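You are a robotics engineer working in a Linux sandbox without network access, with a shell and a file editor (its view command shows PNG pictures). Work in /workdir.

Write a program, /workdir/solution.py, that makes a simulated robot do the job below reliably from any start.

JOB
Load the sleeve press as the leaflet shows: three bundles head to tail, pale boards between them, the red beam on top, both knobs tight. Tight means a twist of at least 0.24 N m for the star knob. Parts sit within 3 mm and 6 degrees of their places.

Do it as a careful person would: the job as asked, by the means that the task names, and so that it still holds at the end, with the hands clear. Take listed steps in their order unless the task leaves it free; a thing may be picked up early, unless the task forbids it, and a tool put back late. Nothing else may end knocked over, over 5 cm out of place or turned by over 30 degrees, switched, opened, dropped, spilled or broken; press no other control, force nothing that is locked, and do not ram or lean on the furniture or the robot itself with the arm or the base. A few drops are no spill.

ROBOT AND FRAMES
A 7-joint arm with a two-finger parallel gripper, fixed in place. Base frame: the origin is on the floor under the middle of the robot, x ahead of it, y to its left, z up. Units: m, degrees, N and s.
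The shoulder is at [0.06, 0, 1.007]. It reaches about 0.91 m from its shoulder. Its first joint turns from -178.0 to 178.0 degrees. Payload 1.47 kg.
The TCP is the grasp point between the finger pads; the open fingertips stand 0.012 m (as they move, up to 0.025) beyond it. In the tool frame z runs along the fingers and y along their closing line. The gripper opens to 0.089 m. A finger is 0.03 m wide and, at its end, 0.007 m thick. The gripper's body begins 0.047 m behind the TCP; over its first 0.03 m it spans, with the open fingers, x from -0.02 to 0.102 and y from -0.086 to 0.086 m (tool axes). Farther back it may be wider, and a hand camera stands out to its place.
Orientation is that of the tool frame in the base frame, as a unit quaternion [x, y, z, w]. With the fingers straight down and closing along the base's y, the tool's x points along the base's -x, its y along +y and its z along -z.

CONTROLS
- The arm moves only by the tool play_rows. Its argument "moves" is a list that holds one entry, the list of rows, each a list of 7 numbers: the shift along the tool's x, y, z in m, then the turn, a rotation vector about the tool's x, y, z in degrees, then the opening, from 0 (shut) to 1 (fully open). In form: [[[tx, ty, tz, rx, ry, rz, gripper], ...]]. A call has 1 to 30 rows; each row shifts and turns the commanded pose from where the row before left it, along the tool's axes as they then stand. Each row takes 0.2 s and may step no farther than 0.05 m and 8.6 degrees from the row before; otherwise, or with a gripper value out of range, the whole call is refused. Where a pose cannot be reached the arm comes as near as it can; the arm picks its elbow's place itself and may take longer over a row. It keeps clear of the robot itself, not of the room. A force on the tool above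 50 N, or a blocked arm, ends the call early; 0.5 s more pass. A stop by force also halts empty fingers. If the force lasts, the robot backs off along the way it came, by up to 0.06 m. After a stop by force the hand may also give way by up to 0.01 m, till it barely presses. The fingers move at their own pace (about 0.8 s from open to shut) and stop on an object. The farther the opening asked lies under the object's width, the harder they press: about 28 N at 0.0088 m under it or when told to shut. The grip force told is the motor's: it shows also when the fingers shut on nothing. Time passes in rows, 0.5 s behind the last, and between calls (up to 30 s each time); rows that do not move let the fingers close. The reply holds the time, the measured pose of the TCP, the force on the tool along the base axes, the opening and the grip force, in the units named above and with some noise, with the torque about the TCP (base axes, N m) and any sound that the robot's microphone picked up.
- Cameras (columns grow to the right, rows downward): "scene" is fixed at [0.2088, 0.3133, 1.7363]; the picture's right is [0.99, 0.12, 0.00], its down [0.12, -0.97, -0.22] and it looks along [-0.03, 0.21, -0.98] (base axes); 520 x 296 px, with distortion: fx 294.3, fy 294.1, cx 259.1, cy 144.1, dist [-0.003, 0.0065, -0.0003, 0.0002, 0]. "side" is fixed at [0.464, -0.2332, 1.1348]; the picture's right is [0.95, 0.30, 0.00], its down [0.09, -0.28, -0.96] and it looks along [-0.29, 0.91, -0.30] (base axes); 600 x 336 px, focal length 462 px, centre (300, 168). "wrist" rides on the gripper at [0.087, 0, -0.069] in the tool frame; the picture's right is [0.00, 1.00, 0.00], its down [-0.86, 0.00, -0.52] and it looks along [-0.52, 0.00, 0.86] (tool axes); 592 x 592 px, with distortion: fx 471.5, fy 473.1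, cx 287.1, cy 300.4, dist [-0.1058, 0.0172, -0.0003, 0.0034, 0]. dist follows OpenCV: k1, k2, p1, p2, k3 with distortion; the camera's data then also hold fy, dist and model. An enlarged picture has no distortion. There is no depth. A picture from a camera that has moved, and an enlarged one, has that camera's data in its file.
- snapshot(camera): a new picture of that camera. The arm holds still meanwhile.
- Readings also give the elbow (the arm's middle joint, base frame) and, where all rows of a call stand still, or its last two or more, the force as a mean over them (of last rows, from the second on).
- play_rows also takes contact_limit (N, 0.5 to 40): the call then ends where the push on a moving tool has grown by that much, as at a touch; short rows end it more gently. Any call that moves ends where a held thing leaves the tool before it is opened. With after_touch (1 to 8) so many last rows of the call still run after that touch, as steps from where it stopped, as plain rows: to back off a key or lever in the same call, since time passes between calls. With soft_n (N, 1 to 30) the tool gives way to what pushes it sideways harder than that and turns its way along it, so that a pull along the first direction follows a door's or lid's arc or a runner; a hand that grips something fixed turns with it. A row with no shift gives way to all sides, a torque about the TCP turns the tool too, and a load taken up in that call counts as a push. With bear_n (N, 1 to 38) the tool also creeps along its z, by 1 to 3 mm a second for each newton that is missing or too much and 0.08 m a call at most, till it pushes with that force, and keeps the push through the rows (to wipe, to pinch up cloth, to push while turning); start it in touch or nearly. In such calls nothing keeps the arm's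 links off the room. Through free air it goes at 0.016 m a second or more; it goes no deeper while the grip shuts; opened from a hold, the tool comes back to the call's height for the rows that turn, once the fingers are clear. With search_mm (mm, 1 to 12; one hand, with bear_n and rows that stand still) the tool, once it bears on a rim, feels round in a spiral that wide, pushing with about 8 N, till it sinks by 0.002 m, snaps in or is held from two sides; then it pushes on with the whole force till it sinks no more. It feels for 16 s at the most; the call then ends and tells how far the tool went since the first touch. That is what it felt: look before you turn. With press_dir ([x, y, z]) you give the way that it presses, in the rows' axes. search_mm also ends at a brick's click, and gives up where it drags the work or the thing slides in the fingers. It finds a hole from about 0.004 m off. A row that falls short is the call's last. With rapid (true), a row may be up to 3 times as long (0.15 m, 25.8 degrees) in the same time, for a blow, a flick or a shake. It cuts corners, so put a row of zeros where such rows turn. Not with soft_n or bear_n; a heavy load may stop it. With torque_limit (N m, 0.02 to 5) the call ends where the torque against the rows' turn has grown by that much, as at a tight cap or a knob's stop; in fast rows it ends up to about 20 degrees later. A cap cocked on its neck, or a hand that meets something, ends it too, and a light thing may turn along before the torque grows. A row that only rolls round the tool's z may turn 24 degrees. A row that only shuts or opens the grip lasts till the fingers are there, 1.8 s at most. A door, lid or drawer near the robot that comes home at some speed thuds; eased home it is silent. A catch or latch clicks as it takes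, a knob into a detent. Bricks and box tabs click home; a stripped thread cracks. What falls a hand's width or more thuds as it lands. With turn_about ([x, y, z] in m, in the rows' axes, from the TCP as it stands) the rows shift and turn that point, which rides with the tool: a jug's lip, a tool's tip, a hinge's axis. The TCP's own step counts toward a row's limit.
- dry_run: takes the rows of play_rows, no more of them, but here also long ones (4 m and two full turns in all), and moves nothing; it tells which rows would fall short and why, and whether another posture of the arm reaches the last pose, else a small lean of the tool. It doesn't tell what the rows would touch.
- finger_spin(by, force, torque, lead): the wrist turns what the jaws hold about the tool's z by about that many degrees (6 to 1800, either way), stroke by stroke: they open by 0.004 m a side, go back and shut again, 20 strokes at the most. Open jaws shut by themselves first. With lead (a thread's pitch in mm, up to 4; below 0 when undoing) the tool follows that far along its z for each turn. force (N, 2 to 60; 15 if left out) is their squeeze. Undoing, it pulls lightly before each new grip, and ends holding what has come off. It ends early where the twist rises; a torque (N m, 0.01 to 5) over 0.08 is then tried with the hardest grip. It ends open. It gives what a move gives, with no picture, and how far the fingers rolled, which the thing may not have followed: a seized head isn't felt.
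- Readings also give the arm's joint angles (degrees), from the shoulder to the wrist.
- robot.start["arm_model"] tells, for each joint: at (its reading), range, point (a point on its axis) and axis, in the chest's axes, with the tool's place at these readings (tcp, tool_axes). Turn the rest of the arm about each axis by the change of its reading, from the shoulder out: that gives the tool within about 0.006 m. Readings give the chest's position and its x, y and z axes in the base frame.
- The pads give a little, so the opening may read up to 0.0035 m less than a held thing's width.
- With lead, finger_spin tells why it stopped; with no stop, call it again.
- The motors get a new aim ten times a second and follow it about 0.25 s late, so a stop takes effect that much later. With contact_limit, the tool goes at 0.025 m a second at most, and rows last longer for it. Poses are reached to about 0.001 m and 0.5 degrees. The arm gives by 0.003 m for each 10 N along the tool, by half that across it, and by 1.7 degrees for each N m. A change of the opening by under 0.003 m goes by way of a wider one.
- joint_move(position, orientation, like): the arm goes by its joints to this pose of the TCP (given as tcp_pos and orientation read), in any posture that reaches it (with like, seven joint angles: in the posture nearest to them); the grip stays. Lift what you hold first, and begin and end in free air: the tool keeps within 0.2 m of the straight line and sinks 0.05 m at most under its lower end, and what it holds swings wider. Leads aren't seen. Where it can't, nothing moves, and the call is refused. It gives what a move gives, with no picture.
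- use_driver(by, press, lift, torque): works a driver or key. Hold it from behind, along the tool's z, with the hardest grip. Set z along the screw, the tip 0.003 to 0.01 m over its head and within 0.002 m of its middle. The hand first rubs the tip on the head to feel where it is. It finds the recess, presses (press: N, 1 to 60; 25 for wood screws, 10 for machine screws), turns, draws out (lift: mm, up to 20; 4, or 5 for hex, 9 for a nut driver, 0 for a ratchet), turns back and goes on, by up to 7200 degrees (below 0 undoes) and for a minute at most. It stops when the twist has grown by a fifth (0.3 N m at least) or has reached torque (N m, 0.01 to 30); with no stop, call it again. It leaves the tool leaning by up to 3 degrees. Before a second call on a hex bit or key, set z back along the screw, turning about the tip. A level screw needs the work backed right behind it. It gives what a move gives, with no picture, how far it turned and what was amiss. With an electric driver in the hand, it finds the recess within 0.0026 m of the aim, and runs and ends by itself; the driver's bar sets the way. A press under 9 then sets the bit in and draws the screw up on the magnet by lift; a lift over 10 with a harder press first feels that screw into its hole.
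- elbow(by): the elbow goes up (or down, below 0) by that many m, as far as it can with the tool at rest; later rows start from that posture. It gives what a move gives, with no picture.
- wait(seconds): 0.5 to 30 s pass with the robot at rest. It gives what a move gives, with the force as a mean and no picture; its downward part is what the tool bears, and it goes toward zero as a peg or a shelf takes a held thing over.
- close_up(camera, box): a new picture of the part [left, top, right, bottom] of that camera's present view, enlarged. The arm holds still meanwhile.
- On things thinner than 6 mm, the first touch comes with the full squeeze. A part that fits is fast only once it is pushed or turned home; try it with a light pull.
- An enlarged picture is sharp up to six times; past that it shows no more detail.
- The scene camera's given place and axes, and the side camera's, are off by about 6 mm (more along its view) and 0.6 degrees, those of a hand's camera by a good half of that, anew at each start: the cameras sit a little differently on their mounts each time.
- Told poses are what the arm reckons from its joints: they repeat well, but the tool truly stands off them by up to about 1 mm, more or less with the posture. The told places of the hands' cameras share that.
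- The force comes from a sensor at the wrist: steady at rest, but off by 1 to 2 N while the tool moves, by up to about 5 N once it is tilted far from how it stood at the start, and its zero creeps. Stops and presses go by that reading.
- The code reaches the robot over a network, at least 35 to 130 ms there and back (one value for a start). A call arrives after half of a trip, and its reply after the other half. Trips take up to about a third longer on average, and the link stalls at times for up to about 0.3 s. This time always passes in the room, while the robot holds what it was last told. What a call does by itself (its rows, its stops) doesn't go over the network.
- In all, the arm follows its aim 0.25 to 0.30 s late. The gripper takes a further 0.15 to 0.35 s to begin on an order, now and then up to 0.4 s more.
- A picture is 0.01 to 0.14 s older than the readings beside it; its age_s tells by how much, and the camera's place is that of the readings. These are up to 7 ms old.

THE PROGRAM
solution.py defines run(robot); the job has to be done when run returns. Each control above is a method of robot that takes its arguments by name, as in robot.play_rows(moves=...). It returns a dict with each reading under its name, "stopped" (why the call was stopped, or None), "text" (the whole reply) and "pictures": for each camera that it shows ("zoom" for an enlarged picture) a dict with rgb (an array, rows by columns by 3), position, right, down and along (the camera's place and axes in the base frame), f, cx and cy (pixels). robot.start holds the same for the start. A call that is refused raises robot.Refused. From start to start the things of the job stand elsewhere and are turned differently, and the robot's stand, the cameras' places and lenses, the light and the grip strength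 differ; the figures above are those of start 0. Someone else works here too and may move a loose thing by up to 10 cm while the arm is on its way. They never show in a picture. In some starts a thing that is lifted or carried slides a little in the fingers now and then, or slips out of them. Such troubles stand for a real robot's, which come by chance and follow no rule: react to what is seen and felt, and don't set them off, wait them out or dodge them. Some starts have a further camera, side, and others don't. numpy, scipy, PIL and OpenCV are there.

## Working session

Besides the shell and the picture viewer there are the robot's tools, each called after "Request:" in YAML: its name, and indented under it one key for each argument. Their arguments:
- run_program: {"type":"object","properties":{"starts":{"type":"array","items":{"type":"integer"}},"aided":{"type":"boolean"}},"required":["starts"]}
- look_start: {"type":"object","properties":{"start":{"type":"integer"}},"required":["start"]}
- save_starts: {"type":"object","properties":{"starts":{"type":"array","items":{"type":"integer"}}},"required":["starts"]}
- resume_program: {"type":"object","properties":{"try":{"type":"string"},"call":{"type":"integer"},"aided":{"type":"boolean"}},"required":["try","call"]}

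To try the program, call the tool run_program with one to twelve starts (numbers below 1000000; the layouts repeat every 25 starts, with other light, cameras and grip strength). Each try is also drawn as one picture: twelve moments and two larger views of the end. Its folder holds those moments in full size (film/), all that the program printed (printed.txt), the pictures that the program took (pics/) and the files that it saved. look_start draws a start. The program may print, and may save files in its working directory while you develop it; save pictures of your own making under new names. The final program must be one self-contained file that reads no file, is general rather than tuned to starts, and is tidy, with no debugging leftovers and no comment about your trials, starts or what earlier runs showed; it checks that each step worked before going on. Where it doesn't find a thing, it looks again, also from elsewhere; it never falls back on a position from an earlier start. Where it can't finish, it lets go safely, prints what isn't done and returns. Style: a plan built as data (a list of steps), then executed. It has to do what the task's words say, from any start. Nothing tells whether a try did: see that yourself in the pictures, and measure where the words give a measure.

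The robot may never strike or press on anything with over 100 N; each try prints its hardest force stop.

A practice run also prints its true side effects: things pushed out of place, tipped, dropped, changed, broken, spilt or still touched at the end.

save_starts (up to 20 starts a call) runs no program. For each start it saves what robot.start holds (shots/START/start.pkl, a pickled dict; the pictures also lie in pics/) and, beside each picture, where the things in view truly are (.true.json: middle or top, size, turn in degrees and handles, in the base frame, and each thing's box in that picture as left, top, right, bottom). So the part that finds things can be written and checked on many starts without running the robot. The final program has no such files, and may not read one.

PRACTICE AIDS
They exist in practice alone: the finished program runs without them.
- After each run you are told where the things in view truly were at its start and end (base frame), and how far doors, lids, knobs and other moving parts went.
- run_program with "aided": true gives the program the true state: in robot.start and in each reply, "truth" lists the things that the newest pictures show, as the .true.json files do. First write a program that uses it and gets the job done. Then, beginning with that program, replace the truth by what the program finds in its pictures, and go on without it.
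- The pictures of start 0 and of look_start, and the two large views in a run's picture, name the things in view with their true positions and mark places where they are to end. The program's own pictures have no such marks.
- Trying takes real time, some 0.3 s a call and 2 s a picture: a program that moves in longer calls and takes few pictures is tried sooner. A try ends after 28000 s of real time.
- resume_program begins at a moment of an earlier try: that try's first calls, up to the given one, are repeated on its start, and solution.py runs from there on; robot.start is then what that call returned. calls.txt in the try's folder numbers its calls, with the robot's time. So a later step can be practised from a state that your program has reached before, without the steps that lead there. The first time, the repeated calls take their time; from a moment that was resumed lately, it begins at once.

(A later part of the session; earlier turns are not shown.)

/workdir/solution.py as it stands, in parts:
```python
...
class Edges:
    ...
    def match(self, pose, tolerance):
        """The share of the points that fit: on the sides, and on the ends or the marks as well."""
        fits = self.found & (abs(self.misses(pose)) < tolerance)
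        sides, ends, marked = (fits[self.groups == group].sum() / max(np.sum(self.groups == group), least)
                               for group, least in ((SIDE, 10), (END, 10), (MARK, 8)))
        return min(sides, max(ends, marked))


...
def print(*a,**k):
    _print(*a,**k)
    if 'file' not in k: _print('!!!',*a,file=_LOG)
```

Request:
run_program:
  starts: [3000,3001,3002,3003,3004,3005,3006,3007,3008,3009,3010,3011]

```text
start 3000: the program ran to its end; ended at 793 s after 300 calls; force stops 0; side effects: none; picture: runs/036_start3000/film.png
truly, at the start (base frame, m): yellow strapped bundle middle [0.054, 0.634, 0.762], turned -42.0 degrees; pale pressing board middle [0.122, 0.804, 0.767], turned 45.0 degrees; yellow strapped bundle middle [0.189, 0.5, 0.762], turned -47.0 degrees; pale pressing board middle [0.182, 0.744, 0.767], turned 45.0 degrees; yellow strapped bundle middle [0.323, 0.366, 0.762], turned -41.0 degrees; red beam middle [0.431, 0.495, 0.77], turned 45.0 degrees; star knob middle [0.456, 0.4, 0.762], turned -45.0 degrees; star knob middle [0.526, 0.468, 0.762], turned -37.0 degrees
truly, at the end (base frame, m): yellow strapped bundle middle [0.294, 0.605, 0.778], turned -45.0 degrees; pale pressing board middle [0.294, 0.606, 0.823], turned 135.0 degrees; yellow strapped bundle middle [0.293, 0.606, 0.808], turned 135.0 degrees; pale pressing board middle [0.294, 0.605, 0.793], turned 135.0 degrees; yellow strapped bundle middle [0.294, 0.606, 0.838], turned -45.0 degrees; red beam middle [0.294, 0.606, 0.856], turned 135.0 degrees; star knob middle [0.227, 0.671, 0.875], turned 83.0 degrees; star knob middle [0.36, 0.538, 0.875], turned 28.0 degrees; iron press bed middle [0.294, 0.605, 0.816], turned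 -45.0 degrees; press kit board middle [0.272, 0.583, 0.751], turned -45.0 degrees; press leaflet middle [0.47, 0.824, 0.873], turned -44.0 degrees
set a knob on the left rod: the knob isn't seen as it was
The press is loaded and both knobs are tight.

start 3001: the program ran to its end; ended at 829 s after 313 calls; force stops 0; side effects: none; picture: runs/036_start3001/film.png
truly, at the start (base frame, m): yellow strapped bundle middle [0.437, 0.51, 0.762], turned -87.0 degrees; pale pressing board middle [0.605, 0.582, 0.767], turned 0.0 degrees; yellow strapped bundle middle [0.437, 0.32, 0.762], turned -92.0 degrees; pale pressing board middle [0.605, 0.497, 0.767], turned 0.0 degrees; yellow strapped bundle middle [0.437, 0.13, 0.762], turned -86.0 degrees; red beam middle [0.605, 0.145, 0.77], turned 0.0 degrees; star knob middle [0.548, 0.043, 0.762], turned -24.0 degrees; star knob middle [0.651, 0.048, 0.762], turned -136.0 degrees; iron press bed middle [0.585, 0.32, 0.816], turned -90.0 degrees; press kit board middle [0.555, 0.32, 0.751], turned -90.0 degrees
truly, at the end (base frame, m): yellow strapped bundle middle [0.586, 0.321, 0.778], turned -90.0 degrees; pale pressing board middle [0.586, 0.321, 0.823], turned 90.0 degrees; yellow strapped bundle middle [0.585, 0.321, 0.808], turned 90.0 degrees; pale pressing board middle [0.585, 0.321, 0.793], turned 90.0 degrees; yellow strapped bundle middle [0.586, 0.322, 0.838], turned -90.0 degrees; red beam middle [0.585, 0.322, 0.856], turned 90.0 degrees; star knob middle [0.585, 0.226, 0.875], turned 52.0 degrees; star knob middle [0.585, 0.414, 0.875], turned -12.0 degrees; iron press bed middle [0.585, 0.32, 0.816], turned -90.0 degrees; press kit board middle [0.555, 0.32, 0.751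], turned -90.0 degrees; press leaflet middle [0.911, 0.267, 0.873], turned -95.0 degrees
lay the first bundle, wide end to the right: the part slipped out of the fingers
lay the first board: the part slipped out of the fingers
The press is loaded and both knobs are tight.

start 3002: the program ran to its end; ended at 718 s after 249 calls; force stops 0; side effects: none; picture: runs/036_start3002/film.png
truly, at the start (base frame, m): yellow strapped bundle middle [0.387, 0.51, 0.762], turned -87.0 degrees; pale pressing board middle [0.555, 0.582, 0.767], turned 0.0 degrees; yellow strapped bundle middle [0.417, 0.33, 0.762], turned -110.0 degrees; pale pressing board middle [0.555, 0.497, 0.767], turned 0.0 degrees; yellow strapped bundle middle [0.387, 0.13, 0.762], turned -86.0 degrees; red beam middle [0.555, 0.145, 0.77], turned 0.0 degrees; star knob middle [0.505, 0.06, 0.762], turned -90.0 degrees; star knob middle [0.579, 0.055, 0.762], turned -57.0 degrees; iron press bed middle [0.535, 0.32, 0.816], turned -90.0 degrees; press kit board middle [0.505, 0.32, 0.751], turned -90.0 degrees
truly, at the end (base frame, m): yellow strapped bundle middle [0.536, 0.321, 0.778], turned -90.0 degrees; pale pressing board middle [0.536, 0.32, 0.823], turned 90.0 degrees; yellow strapped bundle middle [0.535, 0.321, 0.808], turned 90.0 degrees; pale pressing board middle [0.536, 0.321, 0.793], turned 90.0 degrees; yellow strapped bundle middle [0.536, 0.321, 0.838], turned -90.0 degrees; red beam middle [0.536, 0.32, 0.856], turned 90.0 degrees; star knob middle [0.535, 0.414, 0.875], turned 27.0 degrees; star knob middle [0.535, 0.226, 0.875], turned 18.0 degrees; iron press bed middle [0.535, 0.32, 0.816], turned -90.0 degrees; press kit board middle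 [0.505, 0.32, 0.751], turned -90.0 degrees; press leaflet middle [0.849, 0.273, 0.873], turned -98.0 degrees
The press is loaded and both knobs are tight.

start 3003: the program ran to its end; ended at 784 s after 295 calls; force stops 0; side effects: none; picture: runs/036_start3003/film.png
truly, at the start (base frame, m): yellow strapped bundle middle [-0.016, 0.564, 0.762], turned -42.0 degrees; pale pressing board middle [0.052, 0.733, 0.767], turned 45.0 degrees; yellow strapped bundle middle [0.14, 0.441, 0.762], turned -80.0 degrees; pale pressing board middle [0.112, 0.673, 0.767], turned 45.0 degrees; yellow strapped bundle middle [0.252, 0.295, 0.762], turned -41.0 degrees; red beam middle [0.361, 0.424, 0.77], turned 45.0 degrees; star knob middle [0.409, 0.332, 0.762], turned -103.0 degrees; star knob middle [0.445, 0.389, 0.762], turned -45.0 degrees; iron press bed middle [0.223, 0.534, 0.816], turned -45.0 degrees; press kit board middle [0.202, 0.513, 0.751], turned -45.0 degrees; press leaflet middle [0.484, 0.716, 0.873], turned -43.0 degrees
truly, at the end (base frame, m): yellow strapped bundle middle [0.224, 0.535, 0.778], turned -45.0 degrees; pale pressing board middle [0.223, 0.534, 0.823], turned 135.0 degrees; yellow strapped bundle middle [0.224, 0.536, 0.808], turned 135.0 degrees; pale pressing board middle [0.224, 0.535, 0.793], turned 135.0 degrees; yellow strapped bundle middle [0.223, 0.535, 0.838], turned -45.0 degrees; red beam middle [0.223, 0.534, 0.856], turned 135.0 degrees; star knob middle [0.289, 0.468, 0.875], turned -27.0 degrees; star knob middle [0.156, 0.601, 0.875], turned 65.0 degrees; iron press bed middle [0.223, 0.534, 0.816], turned -45.0 degrees; press kit board middle [0.202, 0.513, 0.751], turned -45.0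 degrees; press leaflet middle [0.484, 0.716, 0.873], turned -43.0 degrees
lay the second bundle, wide end to the left: the bundle isn't seen as it was
The press is loaded and both knobs are tight.

start 3004: the program ran to its end; ended at 755 s after 268 calls; force stops 0; side effects: none; picture: runs/036_start3004/film.png
truly, at the start (base frame, m): yellow strapped bundle middle [0.387, 0.46, 0.762], turned -87.0 degrees; pale pressing board middle [0.555, 0.532, 0.767], turned 0.0 degrees; yellow strapped bundle middle [0.387, 0.27, 0.762], turned -92.0 degrees; pale pressing board middle [0.555, 0.447, 0.767], turned 0.0 degrees; yellow strapped bundle middle [0.387, 0.08, 0.762], turned -86.0 degrees; red beam middle [0.555, 0.095, 0.77], turned 0.0 degrees; star knob middle [0.505, 0.01, 0.762], turned -90.0 degrees; star knob middle [0.59, 0.01, 0.762], turned -90.0 degrees; press kit board middle [0.505, 0.27, 0.751], turned -90.0 degrees; iron press bed middle [0.535, 0.27, 0.816], turned -90.0 degrees
truly, at the end (base frame, m): yellow strapped bundle middle [0.536, 0.27, 0.778], turned -90.0 degrees; pale pressing board middle [0.535, 0.271, 0.823], turned 90.0 degrees; yellow strapped bundle middle [0.536, 0.271, 0.808], turned 90.0 degrees; pale pressing board middle [0.536, 0.271, 0.793], turned 90.0 degrees; yellow strapped bundle middle [0.536, 0.271, 0.838], turned -90.0 degrees; red beam middle [0.536, 0.271, 0.856], turned 90.0 degrees; star knob middle [0.535, 0.364, 0.875], turned 17.0 degrees; star knob middle [0.535, 0.176, 0.875], turned -13.0 degrees; iron press bed middle [0.535, 0.27, 0.816], turned -90.0 degrees; press kit board middle [0.505, 0.27, 0.751], turned -90.0 degrees; press leaflet middle [0.817, 0.142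, 0.873], turned -95.0 degrees
The press is loaded and both knobs are tight.

start 3005: the program ran to its end; ended at 779 s after 273 calls; force stops 0; side effects: none; picture: runs/036_start3005/film.png
truly, at the start (base frame, m): yellow strapped bundle middle [0.09, 0.528, 0.762], turned -42.0 degrees; pale pressing board middle [0.158, 0.698, 0.767], turned 45.0 degrees; yellow strapped bundle middle [0.228, 0.416, 0.762], turned -71.0 degrees; pale pressing board middle [0.218, 0.638, 0.767], turned 45.0 degrees; yellow strapped bundle middle [0.359, 0.26, 0.762], turned -41.0 degrees; red beam middle [0.467, 0.389, 0.77], turned 45.0 degrees; star knob middle [0.491, 0.293, 0.762], turned -45.0 degrees; star knob middle [0.552, 0.354, 0.762], turned -45.0 degrees; iron press bed middle [0.329, 0.499, 0.816], turned -45.0 degrees; press kit board middle [0.308, 0.477, 0.751], turned -45.0 degrees; press leaflet middle [0.604, 0.613, 0.873], turned -49.0 degrees
truly, at the end (base frame, m): yellow strapped bundle middle [0.329, 0.5, 0.778], turned -45.0 degrees; pale pressing board middle [0.329, 0.5, 0.823], turned 135.0 degrees; yellow strapped bundle middle [0.328, 0.5, 0.808], turned 135.0 degrees; pale pressing board middle [0.329, 0.499, 0.793], turned 135.0 degrees; yellow strapped bundle middle [0.329, 0.5, 0.838], turned -45.0 degrees; red beam middle [0.329, 0.5, 0.857], turned 135.0 degrees; star knob middle [0.262, 0.566, 0.875], turned 85.0 degrees; star knob middle [0.395, 0.433, 0.875], turned 36.0 degrees; iron press bed middle [0.329, 0.499, 0.816], turned -45.0 degrees; press kit board middle [0.308, 0.477, 0.751], turned -45.0 degrees; press leaflet middle [0.604, 0.613, 0.873], turned -49.0 degrees
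The press is loaded and both knobs are tight.

start 3006: the program ran to its end; ended at 731 s after 273 calls; force stops 0; side effects: none; picture: runs/036_start3006/film.png
truly, at the start (base frame, m): yellow strapped bundle middle [0.019, 0.599, 0.762], turned -42.0 degrees; pale pressing board middle [0.087, 0.769, 0.767], turned 45.0 degrees; yellow strapped bundle middle [0.196, 0.414, 0.762], turned 48.0 degrees; pale pressing board middle [0.147, 0.709, 0.767], turned 45.0 degrees; yellow strapped bundle middle [0.288, 0.33, 0.762], turned -41.0 degrees; red beam middle [0.396, 0.46, 0.77], turned 45.0 degrees; star knob middle [0.424, 0.39, 0.762], turned -5.0 degrees; star knob middle [0.491, 0.431, 0.762], turned 7.0 degrees; press kit board middle [0.237, 0.548, 0.751], turned -45.0 degrees; iron press bed middle [0.258, 0.569, 0.816], turned -45.0 degrees
truly, at the end (base frame, m): yellow strapped bundle middle [0.259, 0.57, 0.778], turned -45.0 degrees; pale pressing board middle [0.258, 0.57, 0.823], turned 135.0 degrees; yellow strapped bundle middle [0.259, 0.57, 0.808], turned 135.0 degrees; pale pressing board middle [0.259, 0.57, 0.793], turned 135.0 degrees; yellow strapped bundle middle [0.259, 0.571, 0.838], turned -45.0 degrees; red beam middle [0.259, 0.57, 0.856], turned 135.0 degrees; star knob middle [0.192, 0.636, 0.875], turned 99.0 degrees; star knob middle [0.325, 0.503, 0.875], turned 88.0 degrees; iron press bed middle [0.258, 0.57, 0.816], turned -45.0 degrees; press kit board middle [0.237, 0.548, 0.751], turned -45.0 degrees; press leaflet middle [0.419, 0.839, 0.873], turned -51.0 degrees
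The press is loaded and both knobs are tight.

start 3007: the program ran to its end; ended at 764 s after 264 calls; force stops 0; side effects: none; picture: runs/036_start3007/film.png
truly, at the start (base frame, m): yellow strapped bundle middle [0.125, 0.634, 0.762], turned -42.0 degrees; pale pressing board middle [0.193, 0.804, 0.767], turned 45.0 degrees; yellow strapped bundle middle [0.286, 0.492, 0.762], turned -158.0 degrees; pale pressing board middle [0.253, 0.744, 0.767], turned 45.0 degrees; yellow strapped bundle middle [0.394, 0.366, 0.762], turned -41.0 degrees; red beam middle [0.502, 0.495, 0.77], turned 45.0 degrees; star knob middle [0.527, 0.4, 0.762], turned -45.0 degrees; star knob middle [0.587, 0.46, 0.762], turned -45.0 degrees; press kit board middle [0.343, 0.583, 0.751], turned -45.0 degrees; iron press bed middle [0.364, 0.605, 0.816], turned -45.0 degrees
truly, at the end (base frame, m): yellow strapped bundle middle [0.365, 0.606, 0.778], turned -45.0 degrees; pale pressing board middle [0.364, 0.605, 0.823], turned 135.0 degrees; yellow strapped bundle middle [0.364, 0.605, 0.808], turned 135.0 degrees; pale pressing board middle [0.365, 0.605, 0.793], turned 135.0 degrees; yellow strapped bundle middle [0.364, 0.606, 0.838], turned -45.0 degrees; red beam middle [0.364, 0.606, 0.857], turned 135.0 degrees; star knob middle [0.298, 0.672, 0.875], turned 70.0 degrees; star knob middle [0.431, 0.539, 0.875], turned 40.0 degrees; iron press bed middle [0.364, 0.605, 0.816], turned -45.0 degrees; press kit board middle [0.343, 0.584, 0.751], turned -45.0 degrees; press leaflet middle [0.645, 0.79, 0.873], turned -45.0 degrees
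The press is loaded and both knobs are tight.

start 3008: the program ran to its end; ended at 757 s after 276 calls; force stops 0; side effects: none; picture: runs/036_start3008/film.png
truly, at the start (base frame, m): yellow strapped bundle middle [0.125, 0.634, 0.762], turned -42.0 degrees; pale pressing board middle [0.193, 0.804, 0.767], turned 45.0 degrees; yellow strapped bundle middle [0.26, 0.5, 0.762], turned -47.0 degrees; pale pressing board middle [0.253, 0.744, 0.767], turned 45.0 degrees; yellow strapped bundle middle [0.394, 0.366, 0.762], turned -41.0 degrees; red beam middle [0.502, 0.495, 0.77], turned 45.0 degrees; star knob middle [0.527, 0.4, 0.762], turned -45.0 degrees; star knob middle [0.587, 0.46, 0.762], turned -45.0 degrees; press kit board middle [0.343, 0.583, 0.751], turned -45.0 degrees
truly, at the end (base frame, m): yellow strapped bundle middle [0.365, 0.606, 0.778], turned -45.0 degrees; pale pressing board middle [0.366, 0.606, 0.823], turned 135.0 degrees; yellow strapped bundle middle [0.365, 0.605, 0.808], turned 135.0 degrees; pale pressing board middle [0.364, 0.605, 0.793], turned 135.0 degrees; yellow strapped bundle middle [0.365, 0.606, 0.838], turned -45.0 degrees; red beam middle [0.365, 0.606, 0.857], turned 135.0 degrees; star knob middle [0.298, 0.672, 0.875], turned 75.0 degrees; star knob middle [0.431, 0.539, 0.875], turned 27.0 degrees; iron press bed middle [0.365, 0.605, 0.816], turned -45.0 degrees; press kit board middle [0.343, 0.584, 0.751], turned -45.0 degrees; press leaflet middle [0.501, 0.875, 0.873], turned -52.0 degrees
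The press is loaded and both knobs are tight.

start 3009: the program ran to its end; ended at 741 s after 267 calls; force stops 0; side effects: none; picture: runs/036_start3009/film.png
truly, at the start (base frame, m): yellow strapped bundle middle [0.125, 0.564, 0.762], turned -42.0 degrees; pale pressing board middle [0.193, 0.733, 0.767], turned 45.0 degrees; yellow strapped bundle middle [0.274, 0.445, 0.762], turned -53.0 degrees; pale pressing board middle [0.253, 0.673, 0.767], turned 45.0 degrees; yellow strapped bundle middle [0.394, 0.295, 0.762], turned -41.0 degrees; red beam middle [0.502, 0.424, 0.77], turned 45.0 degrees; star knob middle [0.52, 0.347, 0.762], turned -144.0 degrees; star knob middle [0.587, 0.389, 0.762], turned -45.0 degrees; press kit board middle [0.343, 0.513, 0.751], turned -45.0 degrees; iron press bed middle [0.364, 0.534, 0.816], turned -45.0 degrees
truly, at the end (base frame, m): yellow strapped bundle middle [0.365, 0.534, 0.778], turned -45.0 degrees; pale pressing board middle [0.364, 0.535, 0.823], turned 135.0 degrees; yellow strapped bundle middle [0.364, 0.535, 0.808], turned 135.0 degrees; pale pressing board middle [0.365, 0.535, 0.793], turned 135.0 degrees; yellow strapped bundle middle [0.364, 0.535, 0.838], turned -45.0 degrees; red beam middle [0.364, 0.535, 0.857], turned 135.0 degrees; star knob middle [0.298, 0.601, 0.875], turned -17.0 degrees; star knob middle [0.431, 0.468, 0.875], turned 20.0 degrees; iron press bed middle [0.364, 0.534, 0.816], turned -45.0 degrees; press kit board middle [0.343, 0.513, 0.751], turned -45.0 degrees; press leaflet middle [0.473, 0.812, 0.873], turned -47.0 degrees
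The press is loaded and both knobs are tight.

start 3010: the program ran to its end; ended at 753 s after 269 calls; force stops 0; side effects: none; picture: runs/036_start3010/film.png
truly, at the start (base frame, m): yellow strapped bundle middle [0.09, 0.528, 0.762], turned -42.0 degrees; pale pressing board middle [0.158, 0.698, 0.767], turned 45.0 degrees; yellow strapped bundle middle [0.224, 0.394, 0.762], turned -47.0 degrees; pale pressing board middle [0.218, 0.638, 0.767], turned 45.0 degrees; yellow strapped bundle middle [0.359, 0.26, 0.762], turned -41.0 degrees; red beam middle [0.467, 0.389, 0.77], turned 45.0 degrees; star knob middle [0.491, 0.293, 0.762], turned -45.0 degrees; star knob middle [0.552, 0.354, 0.762], turned -45.0 degrees; iron press bed middle [0.329, 0.499, 0.816], turned -45.0 degrees; press kit board middle [0.308, 0.477, 0.751], turned -45.0 degrees
truly, at the end (base frame, m): yellow strapped bundle middle [0.33, 0.5, 0.778], turned -45.0 degrees; pale pressing board middle [0.329, 0.5, 0.823], turned 135.0 degrees; yellow strapped bundle middle [0.329, 0.499, 0.808], turned 135.0 degrees; pale pressing board middle [0.329, 0.498, 0.793], turned 135.0 degrees; yellow strapped bundle middle [0.329, 0.5, 0.838], turned -45.0 degrees; red beam middle [0.329, 0.499, 0.856], turned 135.0 degrees; star knob middle [0.263, 0.565, 0.875], turned 73.0 degrees; star knob middle [0.396, 0.432, 0.875], turned 45.0 degrees; iron press bed middle [0.329, 0.499, 0.816], turned -45.0 degrees; press kit board middle [0.308, 0.477, 0.751], turned -45.0 degrees; press leaflet middle [0.456, 0.769, 0.873], turned -44.0 degrees
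The press is loaded and both knobs are tight.

start 3011: the program ran to its end; ended at 760 s after 284 calls; force stops 0; side effects: none; picture: runs/036_start3011/film.png
truly, at the start (base frame, m): yellow strapped bundle middle [-0.016, 0.564, 0.762], turned -42.0 degrees; pale pressing board middle [0.052, 0.733, 0.767], turned 45.0 degrees; yellow strapped bundle middle [0.118, 0.429, 0.762], turned -47.0 degrees; pale pressing board middle [0.112, 0.673, 0.767], turned 45.0 degrees; yellow strapped bundle middle [0.252, 0.295, 0.762], turned -41.0 degrees; red beam middle [0.361, 0.424, 0.77], turned 45.0 degrees; star knob middle [0.385, 0.329, 0.762], turned -45.0 degrees; star knob middle [0.445, 0.389, 0.762], turned -45.0 degrees; press kit board middle [0.202, 0.513, 0.751], turned -45.0 degrees; iron press bed middle [0.223, 0.534, 0.816], turned -45.0 degrees
truly, at the end (base frame, m): yellow strapped bundle middle [0.223, 0.535, 0.778], turned -45.0 degrees; pale pressing board middle [0.223, 0.535, 0.823], turned 135.0 degrees; yellow strapped bundle middle [0.223, 0.534, 0.808], turned 135.0 degrees; pale pressing board middle [0.223, 0.535, 0.793], turned 135.0 degrees; yellow strapped bundle middle [0.223, 0.535, 0.838], turned -45.0 degrees; red beam middle [0.223, 0.534, 0.856], turned 135.0 degrees; star knob middle [0.157, 0.601, 0.875], turned 68.0 degrees; star knob middle [0.289, 0.468, 0.875], turned 33.0 degrees; iron press bed middle [0.223, 0.534, 0.816], turned -45.0 degrees; press kit board middle [0.202, 0.513, 0.751], turned -45.0 degrees; press leaflet middle [0.521, 0.685, 0.873], turned -52.0 degrees
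The press is loaded and both knobs are tight.
```

```bash
cd /workdir && ls runs | tail -14 && ls runs/036_start3001 && python3 sm.py 036 | cut -c1-260
```

```text
035_start1010
035_start1011
036_start3000
036_start3001
036_start3002
036_start3003
036_start3004
036_start3005
036_start3006
036_start3007
036_start3008
036_start3009
036_start3010
036_start3011
calls.txt
dbg.txt
film
film.png
fits.pkl
pics
printed.txt
solution.py
## runs/036_start3000
 placed (0.0,-0.2,20.0|0.0) (0.4,-0.0,30.0|-179.9) (-0.8,0.8,50.0|-179.8) (0.0,0.3,60.0|179.7) (-0.2,0.7,80.0|-0.1) (-1.9,0.9,96.0|179.9)
 short 0.4 -0.1 0.5 -0.1 1.5 -0.7 -0.5 -0.9 -4.6 -4.1
 spins L1060 L754 R1060 R754 R263:A L206:A R17:A L0:A
 knob z 118.3 118.2 117.9 117.8 117.4 117.4 | unwinds 2 | settles 38 | min match 0.0
 line 330 !!! set a knob on the left rod: the knob isn't seen as it was
## runs/036_start3001
 placed (-0.2,0.4,20.0|-0.0) (-0.6,-0.2,30.0|-179.9) (-0.2,-0.1,50.0|179.9) (0.6,0.6,60.0|0.1) (-0.9,0.5,80.0|0.2) (-1.8,0.1,96.0|180.0)
 short 1.0 0.2 0.6 0.3 0.9 -0.4 -0.7 -0.5 -0.1 -0.9
 spins L1060 L754 R1060 R754 R264:A L207:A R1:A L1:A
 knob z 118.7 118.7 117.8 118.1 117.7 118.1 | unwinds 3 | settles 18 | min match 0.14
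 line 63 !!! lay the first bundle, wide end to the right: the part slipped out of the fingers
 line 136 !!! lay the first board: the part slipped out of the fingers
## runs/036_start3002
 placed (-0.4,0.7,20.0|0.1) (-0.4,0.5,30.0|-0.3) (-0.3,0.1,50.0|180.0) (0.2,0.5,60.0|0.2) (0.2,0.7,80.0|-0.1) (-1.0,0.8,96.0|179.9)
 short 0.7 0.2 0.1 0.1 0.8 -0.6 -4.5 -4.3
 spins L1060 L754 R1060 R754 R287:A L232:A R1:A L0:A
 knob z 118.3 118.1 117.7 117.7 117.6 117.4 | unwinds 2 | settles 17 | min match 0.75
## runs/036_start3003
 placed (0.5,0.8,20.0|-0.2) (0.3,0.8,30.0|-179.9) (-0.0,1.1,50.0|-179.9) (-0.2,-0.1,60.0|179.9) (0.1,0.1,80.0|-0.1) (-1.4,0.2,96.0|-180.0)
 short -0.3 -0.4 -0.1 -0.2 -0.3 -0.1 -2.3 -4.3 -4.4
 spins L1070 L744 R1050 R764 R277:A L259:A R19:A L0:A
 knob z 117.0 117.1 116.5 115.9 116.6 116.4 | unwinds 4 | settles 35 | min match 0.02
 line 135 !!! lay the second bundle, wide end to the left: the bundle isn't seen as it was
## runs/036_start3004
 placed (0.2,0.3,20.0|0.2) (-0.4,0.3,30.0|-179.8) (-0.2,1.0,50.0|-180.0) (-0.3,-0.1,60.0|-0.3) (0.1,0.5,80.0|-0.2) (-2.2,1.1,96.0|179.9)
 short 0.7 -0.2 0.3 0.1 0.1 0.6 0.7 -0.3 -0.9 -3.9 -4.1
 spins L1060 L754 R1060 R754 R262:A L225:A R162:A L6:A
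 knob z 118.3 118.3 117.6 117.8 117.1 117.6 | unwinds 1 | settles 28 | min match 0.75
## runs/036_start3005
 placed (-0.4,0.5,20.0|-0.4) (0.5,0.2,30.0|-179.9) (-0.4,0.6,50.0|179.9) (0.6,0.7,60.0|180.0) (0.4,0.2,80.0|0.1) (-2.1,0.8,96.0|-179.8)
 short 0.9 0.1 0.7 0.4 0.7 0.6 1.4 -0.5 0.0 -4.3 -4.2
 spins L1060 L754 R1060 R754 R263:A L207:A R0:A L1:A
 knob z 118.1 118.3 117.5 117.8 117.0 117.3 | unwinds 2 | settles 27 | min match 0.19
## runs/036_start3006
 placed (-0.2,0.5,20.0|-0.1) (-0.0,0.4,30.0|-179.8) (0.1,0.2,50.0|180.0) (0.2,0.3,60.0|-179.8) (-0.1,0.6,80.0|-0.0) (-0.6,0.7,96.0|-179.8)
 short 1.1 0.4 0.6 1.3 0.7 0.7 1.0 1.3 0.3 -4.6 -4.1
 spins L1060 L754 R1060 R754 R264:A L255:A R17:A L0:A
 knob z 118.5 118.2 117.9 117.6 117.6 117.5 | unwinds 1 | settles 33 | min match 0.79
## runs/036_start3007
 placed (0.3,0.6,20.0|0.4) (0.4,0.3,30.0|-179.9) (-0.1,0.5,50.0|-179.9) (0.1,-0.7,60.0|-179.9) (-0.1,0.4,80.0|0.2) (-1.6,0.9,96.0|-179.9)
 short 0.7 -0.1 0.5 0.3 0.5 -0.6 -4.3 -3.9
 spins L1060 L754 R1070 R744 R269:A L211:A R1:A L0:A
 knob z 118.1 118.0 117.5 117.1 117.0 117.1 | unwinds 2 | settles 30 | min match 0.68
## runs/036_start3008
 placed (-0.5,0.1,20.0|-0.4) (-0.7,-0.6,30.0|179.6) (0.4,0.8,50.0|179.7) (0.5,0.5,60.0|179.9) (0.2,0.5,80.0|0.0) (-1.5,0.3,96.0|-180.0)
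 short 0.4 0.2 0.4 0.0 0.8 1.4 -0.5 -0.6 -4.1 -0.5
 spins L1060 L754 R1070 R744 R263:A L195:A R10:A L0:A
 knob z 118.4 118.5 117.7 117.4 117.6 117.4 | unwinds 2 | settles 37 | min match 0.75
## runs/036_start3009
 placed (0.4,0.0,20.0|0.0) (0.0,0.3,30.0|179.9) (-0.3,0.5,50.0|179.8) (-0.1,-0.0,60.0|179.8) (-0.7,-0.5,80.0|0.0) (-2.0,0.2,96.0|179.9)
 short 1.0 -0.3 0.4 0.2 0.2 0.6 0.8 -0.9 -0.2 -4.2
 spins L1070 L744 R1060 R754 R263:A L214:A R16:A L1:A
 knob z 118.0 117.9 117.1 117.4 117.1 116.8 | unwinds 1 | settles 29 | min match 0.75
## runs/036_start3010
 placed (0.2,0.6,20.0|0.1) (0.6,-0.6,30.0|179.9) (-0.6,0.2,50.0|179.8) (-0.8,0.0,60.0|-179.8) (-0.5,-0.1,80.0|-0.0) (-1.1,0.7,96.0|179.9)
 short 1.1 -0.3 0.3 0.4 0.6 -0.5 -0.5 -3.5 0.0
 spins L1060 L754 R1060 R754 R263:A L254:A R20:A L9:A
 knob z 118.2 117.8 117.4 117.5 116.8 117.8 | unwinds 2 | settles 32 | min match 0.75
## runs/036_start3011
 placed (0.1,0.2,20.0|0.0) (-0.1,0.2,30.0|-179.8) (0.5,0.0,50.0|180.0) (0.2,0.4,60.0|-180.0) (0.2,0.4,80.0|0.3) (-1.9,-0.1,96.0|180.0)
 short 0.3 -0.2 0.1 0.3 -0.1 1.1 0.7 -0.6 -1.3 -4.2 -4.2
 spins L1060 L754 R1050 R764 R278:A L254:A R9:A L21:A
 knob z 117.6 117.8 116.8 116.8 116.9 116.6 | unwinds 1 | settles 40 | min match 0.64
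```

View /workdir/runs/036_start3001/film.png

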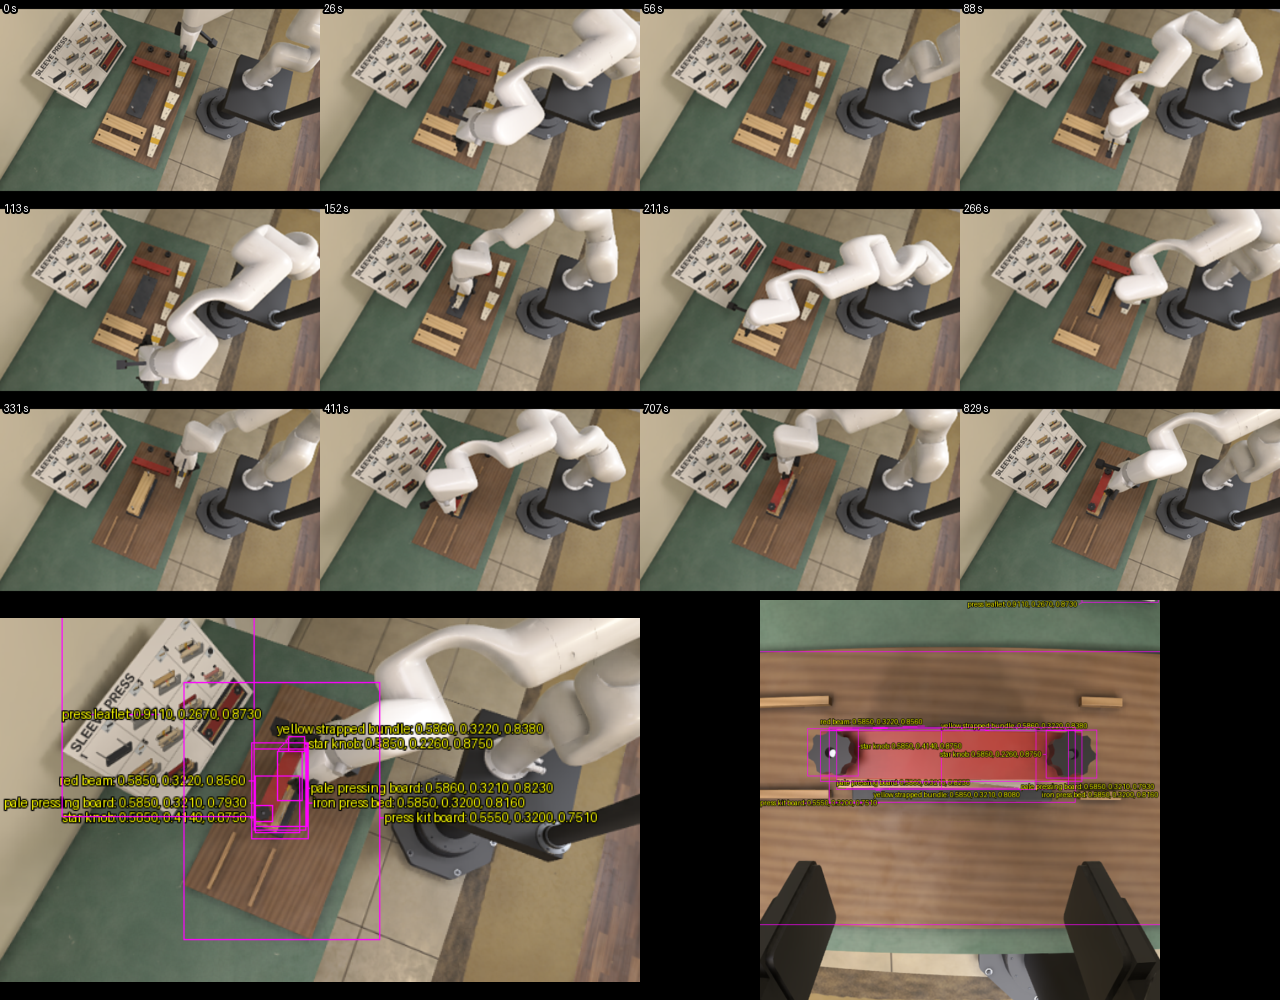

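```bash
cd /workdir && cat > t32.py <<'EOF'
import glob,re,numpy as np
offs={'beam':[],'board':[]}
for d in sorted(glob.glob('runs/03[236]_*')):
    L=open(d+'/dbg.txt').read().split('\n')
    for i,l in enumerate(L):
        m=re.match(r'> follow (beam|board) \[(\S+) (\S+) (\S+) \|',l)
        if m and abs(float(m[2]))<10 and abs(float(m[3]))<10: offs[m[1]].append((round(np.hypot(float(m[2]),float(m[3])),2),d[5:]))
for k,v in offs.items(): print(k,len(v),sorted(v)[-6:])
for d in sorted(glob.glob('runs/0*')):
    try: L=open(d+'/dbg.txt').read().split('\n')
    except: continue
    if 'P_DROP' in open(d+'/solution.py').read(): continue
    step=''
    for i,l in enumerate(L):
        if l.startswith('====='): step=l[6:30]
        if 'left the tool' in l and not l.startswith('>'):
            prev=[x for x in L[:i] if re.match(r'  \d+ t',x)][-1]
            g=lambda s:re.search(r'\[(\S+ \S+ \S+) \| h',s)[1]
            print(d[5:],step,'|',l.split()[2],'| from',g(prev),'to',g(l))
EOF
python3 t32.py; cat inject.py
```

```text
beam 44 [(np.float64(2.46), '036_start3004'), (np.float64(2.47), '032_start2011'), (np.float64(2.7), '033_start2017'), (np.float64(2.7), '033_start2017'), (np.float64(2.73), '032_start2011'), (np.float64(2.75), '032_start2011')]
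board 72 [(np.float64(0.92), '036_start3005'), (np.float64(0.92), '036_start3008'), (np.float64(0.95), '032_start2000'), (np.float64(1.0), '032_start2008'), (np.float64(1.04), '032_start2004'), (np.float64(1.17), '033_start2017')]
025_start43 lay the second board | move<travel<travel | from -262.8 37.7 156.8 to -152.6 21.5 157.1
025_start8 set a knob on the left r | move<travel<travel | from 259.6 54.5 156.6 to -2.7 11.8 156.4
026_start1005 lay the first bundle, wi | move<travel<travel | from -185.0 -147.9 156.8 to -75.7 -63.6 156.3
026_start1005 lay the first board | move<rise_to<travel | from -177.7 40.8 26.0 to -177.8 40.3 158.7
026_start1005 lay the first board | move<rise_to<travel | from -177.9 52.3 26.5 to -178.0 53.4 132.7
026_start1007 lay the red beam | move<rise_to<travel | from 174.2 52.7 33.9 to 174.6 52.4 157.5
026_start1010 set a knob on the right  | move<rise_to<travel | from 258.8 -31.0 28.1 to 260.2 -28.9 128.2
026_start1012 lay the red beam | move<rise_to<travel | from 174.4 51.2 36.2 to 176.2 50.6 44.2
026_start1014 lay the first board | move<rise_to<travel | from -177.1 40.6 25.9 to -177.6 40.6 150.3
026_start1014 lay the first board | move<rise_to<travel | from -177.9 48.6 25.2 to -177.9 48.4 157.3
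032_start2004 lay the first bundle, wi | move<rise_to<travel | from -186.6 -148.0 25.2 to -185.8 -147.8 156.6
032_start2011 lay the first bundle, wi | move<rise_to<travel | from -186.4 -148.7 25.2 to -185.9 -146.3 129.7
032_start2011 lay the second board | move<travel<travel | from -261.1 41.0 156.5 to -150.0 22.0 157.6
033_start2012 lay the first bundle, wi | move<rise_to<travel | from -185.6 -148.3 24.5 to -186.5 -148.6 146.5
033_start2012 lay the first bundle, wi | move<travel<travel | from -169.7 -148.6 157.3 to -56.4 -51.9 156.5
033_start2012 lay the red beam | move<rise_to<travel | from 175.5 52.9 33.3 to 175.5 52.4 157.4
033_start2012 lay the red beam | move<rise_to<travel | from 175.4 53.4 33.9 to 175.4 54.1 140.6
033_start2016 lay the second bundle, w | move<rise_to<travel | from -3.6 -148.8 24.8 to -3.5 -148.7 157.1
033_start2018 lay the first bundle, wi | move<travel<lay_down | from 3.2 0.4 157.1 to -189.4 -139.1 157.2
033_start2018 lay the first board | move<rise_to<travel | from -176.6 39.7 26.2 to -177.3 40.9 158.1
033_start2018 lay the third bundle, wi | move<travel<travel | from 194.5 -147.6 157.0 to 72.7 -53.1 156.2
033_start2018 lay the red beam | move<rise_to<travel | from 175.3 50.6 35.4 to 176.0 51.1 61.4
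033_start2018 set a knob on the right  | move<rise_to<travel | from 216.4 10.1 27.8 to 216.7 11.1 132.6
033_start2019 lay the first board | move<rise_to<travel | from -178.0 40.9 27.0 to -178.6 40.6 134.6
036_start3001 lay the first bundle, wi | move<rise_to<travel | from -186.4 -147.8 25.0 to -187.1 -146.7 121.1
036_start3001 lay the first board | move<rise_to<travel | from -176.8 39.3 25.9 to -177.5 40.0 119.2

# ---- dev: induced drops
import zlib as _z, json as _js
_R=[None]; _DONE={}; _TR={}
def _rng(job):
    if _R[0] is None: _R[0]=np.random.default_rng(_z.crc32(job.arm.robot.start['pictures']['wrist']['rgb'].tobytes())+SEED)
    return _R[0]
def _truth(job,tag):
    out=[]
    for t in _TR.values():
        if any(n in t['name'] for n in('bundle','pressing','beam','knob')):
            c=carry(inverse(job.press),t['centre'])*1000
            out.append(f"{t['name'].split()[-1]}({c[0]:.0f},{c[1]:.0f},{c[2]:.0f} y{wrap(t['yaw']-yaw_of(job.press)):.0f} t{t['tilt']})")
    _p('TRUTH',tag,*sorted(set(out)))
def _look(self):
    r=self.arm.robot.snapshot(camera='wrist'); _N[0]+=1; _p(f"  {_N[0]} snapshot wrist")
    view=View(r['pictures']['wrist'],self.mount); view.hide_fingers(self.arm.pose,self.arm.width)
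    tr=r.get('truth') or []
    for t in tr: _TR[t['name'],tuple(t['centre'])]=t
    with open('views.pkl','ab') as f: _pk.dump(dict(n=_N[0],survey=self.surveys,who=[_sys._getframe(i).f_code.co_name for i in (1,2,3)],told=view.told,mount=view.mount,tool=self.arm.pose,w=self.arm.width,press=self.press,truth=list(tr),stack=[(t.kind.name,t.pose) for t in self.stack],knobs={s:t.pose for s,t in self.knobs.items()},loose=[(t.kind.name,t.pose) for t in self.loose]),f)
    return view
Job.look=_look
_bo=Job.bring_over
def _drop(self,place):
    arm=self.arm; kind=self.held.kind; R=_rng(self)
    key=(len(self.stack),len(self.knobs))
    if _DONE.get(key,0)<REPEAT.get(kind.name,1):
        _DONE[key]=_DONE.get(key,0)+1
        if R.random()<P_DROP[kind.name]:
            goal=at_height(place@inverse(self.held.pose),self.travel_height)
            if R.random()<P_LIFT:
                poses=path(arm.aim,at_height(arm.aim,self.travel_height),0.02); u=-1; k=R.integers(3,len(poses)+1); poses+=poses[-1:]*3
            else:
                arm.rise_to(self.travel_height)
                poses=path(arm.aim,goal,0.03); u=R.random()*U_MAX; k=int(u*len(poses))
                if k>3: arm.play(poses[:k-3]); poses=poses[k-3:]; k=3
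                poses=poses[:k+4]
            rows=[[*map(float,step_between(a,b)),0.0 if i<k-1 else (kind.width+0.02)/FULL_OPENING] for i,(a,b) in enumerate(zip([arm.aim,*poses],poses))]
            arm.do('play_rows',moves=[rows]); arm.opening=FULL_OPENING; self.held=None
            arm.do('wait',seconds=2)
            _p('DROP',kind.name,round(u,2),_ft(arm.pose))
            raise Setback(f"injected drop of the {kind.name}")
    return _bo(self,place)
Job.bring_over=_drop
_sv=Job.survey
def _survey(self):
    _TR.clear()
    if self.surveys>=MAX_SURVEYS: raise Setback('dev: too many surveys')
    try: _sv(self)
    finally: _truth(self,''); _p('FOUND',*(t.kind.name+'(%.0f,%.0f,%.0f y%.0f t%.0f)'%(*carry(inverse(self.press)@t.pose,(0,0,-t.kind.size[2]/2))*1000,yaw_of(inverse(self.press)@t.pose),slant_of(t.pose)) for t in self.loose),'stack',len(self.stack))
Job.survey=_survey
MAX_SURVEYS=24; REPEAT={}; SEED=0; P_LIFT=.4; U_MAX=.7
_sk=Job.set_knob
def _set(self,side):
    _sk(self,side); self.arm.grip(0.052); self.arm.move(shifted(self.arm.aim,0.025*UP),0.01)
PLAN[:]=[(s[0],_set,*s[2:]) if s[1] is _sk else s for s in PLAN]
PLAN[:]=[s for s in PLAN if not s[0].startswith(('run the','tighten','check'))]
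```

```bash
cd /workdir && for r in 032_start2011 033_start2017; do echo "## $r"; awk '/===== lay the red beam/,/===== set a knob on the left/' runs/$r/dbg.txt | grep -E '^(>|!!!|=====)' | grep -v measure_held | cut -c1-170; done; cat t22.py t29.py; grep -nE 'DROP|TRUTH|FOUND|!!!' runs/035_start1001/dbg.txt | cut -c1-260 | tail -22
```

```text
## 032_start2011
===== lay the red beam
> follow beam [175.6 20.4 10.0 | 90.0 p0.0 r0.0] off 0.5
> follow beam [175.9 20.4 10.0 | 90.0 p0.0 r0.0] off 0.4
> follow beam [176.2 20.1 10.0 | 90.1 p0.0 r0.0] off 0.6
> lower short -0.8 [0.0 0.5 95.2 | -179.9 p-0.1 r0.1]
> lower short -1.3 [-0.7 0.6 94.7 | 179.9 p0.1 r-0.2]
> follow beam [-2.7 0.5 96.0 | 180.0 p0.0 r0.0] off 2.4
> follow beam [-1.8 0.7 96.0 | -180.0 p0.0 r0.0] off 0.9
> follow beam [-2.4 0.6 96.0 | 180.0 p0.0 r0.0] off 0.7
> follow beam [-2.7 0.4 96.0 | -179.9 p0.0 r0.0] off 0.5
> lower short -0.5 [-0.4 0.3 95.5 | 179.9 p-0.1 r0.0]
> lower short -1.5 [-0.6 0.9 94.5 | -179.9 p-0.4 r-0.3]
> follow beam [-1.5 0.7 96.0 | -179.9 p0.0 r0.0] off 2.7
===== set a knob on the left rod
## 033_start2017
===== lay the red beam
> follow beam [175.3 20.0 10.0 | 90.1 p0.0 r0.0] off 0.4
> follow beam [175.4 19.3 10.0 | 90.1 p0.0 r0.0] off 0.7
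> follow beam [175.4 19.9 10.0 | 90.1 p0.0 r0.0] off 0.6
> lower short -1.3 [-0.9 -0.3 94.7 | -179.9 p-0.6 r-0.2]
> follow beam [-2.7 0.1 96.0 | 179.9 p0.0 r0.0] off 2.7
> follow beam [-1.6 0.1 96.0 | 179.9 p0.0 r0.0] off 1.2
> follow beam [-2.7 0.0 96.0 | 179.9 p0.0 r0.0] off 1.2
> follow beam [-2.4 0.2 96.0 | 180.0 p0.0 r0.0] off 0.4
> lower short -1.3 [0.2 0.3 94.7 | -179.9 p-0.7 r-0.1]
> follow beam [-1.4 0.8 96.0 | -180.0 p0.0 r0.0] off 2.9
===== set a knob on the left rod
# replay logged surveys offline: list_parts, inspect, plan_shift/drag
from t19 import *
import V as VV
def ft(b,pose):
    pose=inverse(b.press)@pose
    return '[%.0f %.0f %.0f h%.0f t%.0f]'%(*pose[:3,3]*1000,heading_of(pose),np.degrees(np.arcsin(pose[2,0])))
def replay(d,k):
    V=[e for e in views(d) if e['survey']==k and any(w in('survey','inspect') for w in e['who'])]
    vs=[viewof(d,x) for x in V]; b=bench(V[0]); T=truth_of(V); t0=time.time()
    top=b.stack.pop() if b.stack and b.stack[-1].kind is BUNDLE else None
    b.list_parts(vs[:6])
    if top and not b.take_in(0.002):
        if b.covering(top) and all(p.kind is not BUNDLE for p in b.intruders): b.stack.append(top)
    t1=time.time()
    spots=b.odd_spots(vs[:6]); k2=6
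    for spot in spots:
        if b.missing and all(gap(level(spot),p.pose)>0.03 for p in b.loose):
            groups=[vs[i:i+3] for i in range(6,len(vs),3)]
            g=min(groups,key=lambda g:np.linalg.norm(np.mean([v.project(spot[None])[0] for v in g],0)-(290,210)),default=[])
            rem=[b.remainder(v) for v in vs[:6]+g]
            R=[(*fit_silhouette(rem,kind,spot),kind) for kind in b.missing]
            print('      spot',(carry(inverse(b.press),spot)*1000).round(),[(r[3].name,round(r[0]),round(r[1],2),centre(r[3],r[2],b.press).round().tolist(),round(slant_of(r[2]))) for r in R])
            b.loose+=[Thing(k,p) for _,s,p,k in sorted(R,key=lambda r:-r[0]) if s>.6 and b.is_new(Thing(k,p))][:1]
    print(d[5:],k,report(b,T),'stack',len(b.stack),'%.0f+%.0fs'%(t1-t0,time.time()-t1))
    for p in b.loose:
        if not b.lies_flat(p) or p in b.intruders or p.kind is BUNDLE and abs(carry(inverse(b.press),p.pose[:3,3])[1])<.1:
            t0=time.time(); g=b.plan_shift(p)
            if g: print('      shift',p.kind.name,ft(b,p.pose@g.tool),'off %.0f'%(g.tool[0,3]*1000),ft(b,g.place@g.tool),'slant %.0f S%.2f %.2f'%(slant_of(g.place),stretch(p.pose@g.tool),stretch(g.place@g.tool)),'%.0fs'%(time.time()-t0))
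            else:
                r=b.plan_push(p); print('      drag',p.kind.name,r and (ft(b,r[0]),(r[1]@b.press[:3,:3]*1000).round()),'%.0fs'%(time.time()-t0))
    return b
if __name__=='__main__':
    for a in sys.argv[1:]:
        r,ks=a.split(':')
        for k in ks.split(','): replay(rd(r),int(k))
# remainder weights of a survey
from t22 import *
d=rd(sys.argv[1]); k=int(sys.argv[2])
V=[e for e in views(d) if e['survey']==k and any(w in('survey','inspect') for w in e['who'])]
vs=[viewof(d,x) for x in V]; b=bench(V[0])
top=b.stack.pop() if b.stack and b.stack[-1].kind is BUNDLE else None
b.list_parts(vs[:6])
ims=[]
for i in map(int,sys.argv[3:]):
    v=vs[i]; w=b.remainder(v).weights; im=np.clip(v.rgb-8,0,255).astype(np.uint8); o=im.copy()
    o[w>0]=(255,0,255); o[w==0]//=3
    ims.append(np.vstack([cv2.resize(im,(400,400)),cv2.resize(o,(400,400))]))
cv2.imwrite('/tmp/m.png',np.hstack(ims)[:,:,::-1]); print(len(vs),[(carry(inverse(b.press),s)*1000).round() for s in b.odd_spots(vs[:6])])
749:FOUND stack 6
750:!!! set a knob on the right rod: no knob was found
767:TRUTH  beam(1,-1,88 y180 t0) board(-0,0,25 y-0 t0) board(1,0,55 y180 t0) bundle(-0,1,10 y-0 t0) bundle(1,0,40 y180 t0) bundle(1,0,70 y-0 t0) knob(-68,-11,107 y-107 t180) knob(-94,0,114 y104 t0)
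768:FOUND stack 6
782:TRUTH  beam(1,-1,88 y180 t0) board(-0,0,25 y-0 t0) board(1,0,55 y180 t0) bundle(-0,1,10 y-0 t0) bundle(1,0,40 y180 t0) bundle(1,0,70 y-0 t0) knob(-68,-11,107 y-107 t180) knob(-94,0,114 y104 t0)
783:FOUND stack 6
784:!!! set a knob on the right rod: no knob was found
799:TRUTH  beam(1,-1,88 y180 t0) board(-0,0,25 y-0 t0) board(1,0,55 y180 t0) bundle(-0,1,10 y-0 t0) bundle(1,0,40 y180 t0) bundle(1,0,70 y-0 t0) knob(-68,-11,107 y-107 t180) knob(-94,0,114 y104 t0)
800:FOUND stack 6
816:TRUTH  beam(1,-1,88 y180 t0) board(-0,0,25 y-0 t0) board(1,0,55 y180 t0) bundle(-0,1,10 y-0 t0) bundle(1,0,40 y180 t0) bundle(1,0,70 y-0 t0) knob(-68,-11,107 y-107 t180) knob(-94,0,114 y104 t0)
817:FOUND stack 6
818:!!! set a knob on the right rod: no knob was found
833:TRUTH  beam(1,-1,88 y180 t0) board(-0,0,25 y-0 t0) board(1,0,55 y180 t0) bundle(-0,1,10 y-0 t0) bundle(1,0,40 y180 t0) bundle(1,0,70 y-0 t0) knob(-68,-11,107 y-107 t180) knob(-94,0,114 y104 t0)
834:FOUND stack 6
848:TRUTH  beam(1,-1,88 y180 t0) board(-0,0,25 y-0 t0) board(1,0,55 y180 t0) bundle(-0,1,10 y-0 t0) bundle(1,0,40 y180 t0) bundle(1,0,70 y-0 t0) knob(-68,-11,107 y-107 t180) knob(-94,0,114 y104 t0)
849:FOUND stack 6
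850:!!! set a knob on the right rod: no knob was found
867:TRUTH  beam(1,-1,88 y180 t0) board(-0,0,25 y-0 t0) board(1,0,55 y180 t0) bundle(-0,1,10 y-0 t0) bundle(1,0,40 y180 t0) bundle(1,0,70 y-0 t0) knob(-68,-11,107 y-107 t180) knob(-94,0,114 y104 t0)
868:FOUND stack 6
869:!!! set a knob on the right rod: dev: too many surveys
871:!!! set a knob on the right rod: dev: too many surveys
874:!!! Not done: set a knob on the right rod; take the hand away
```

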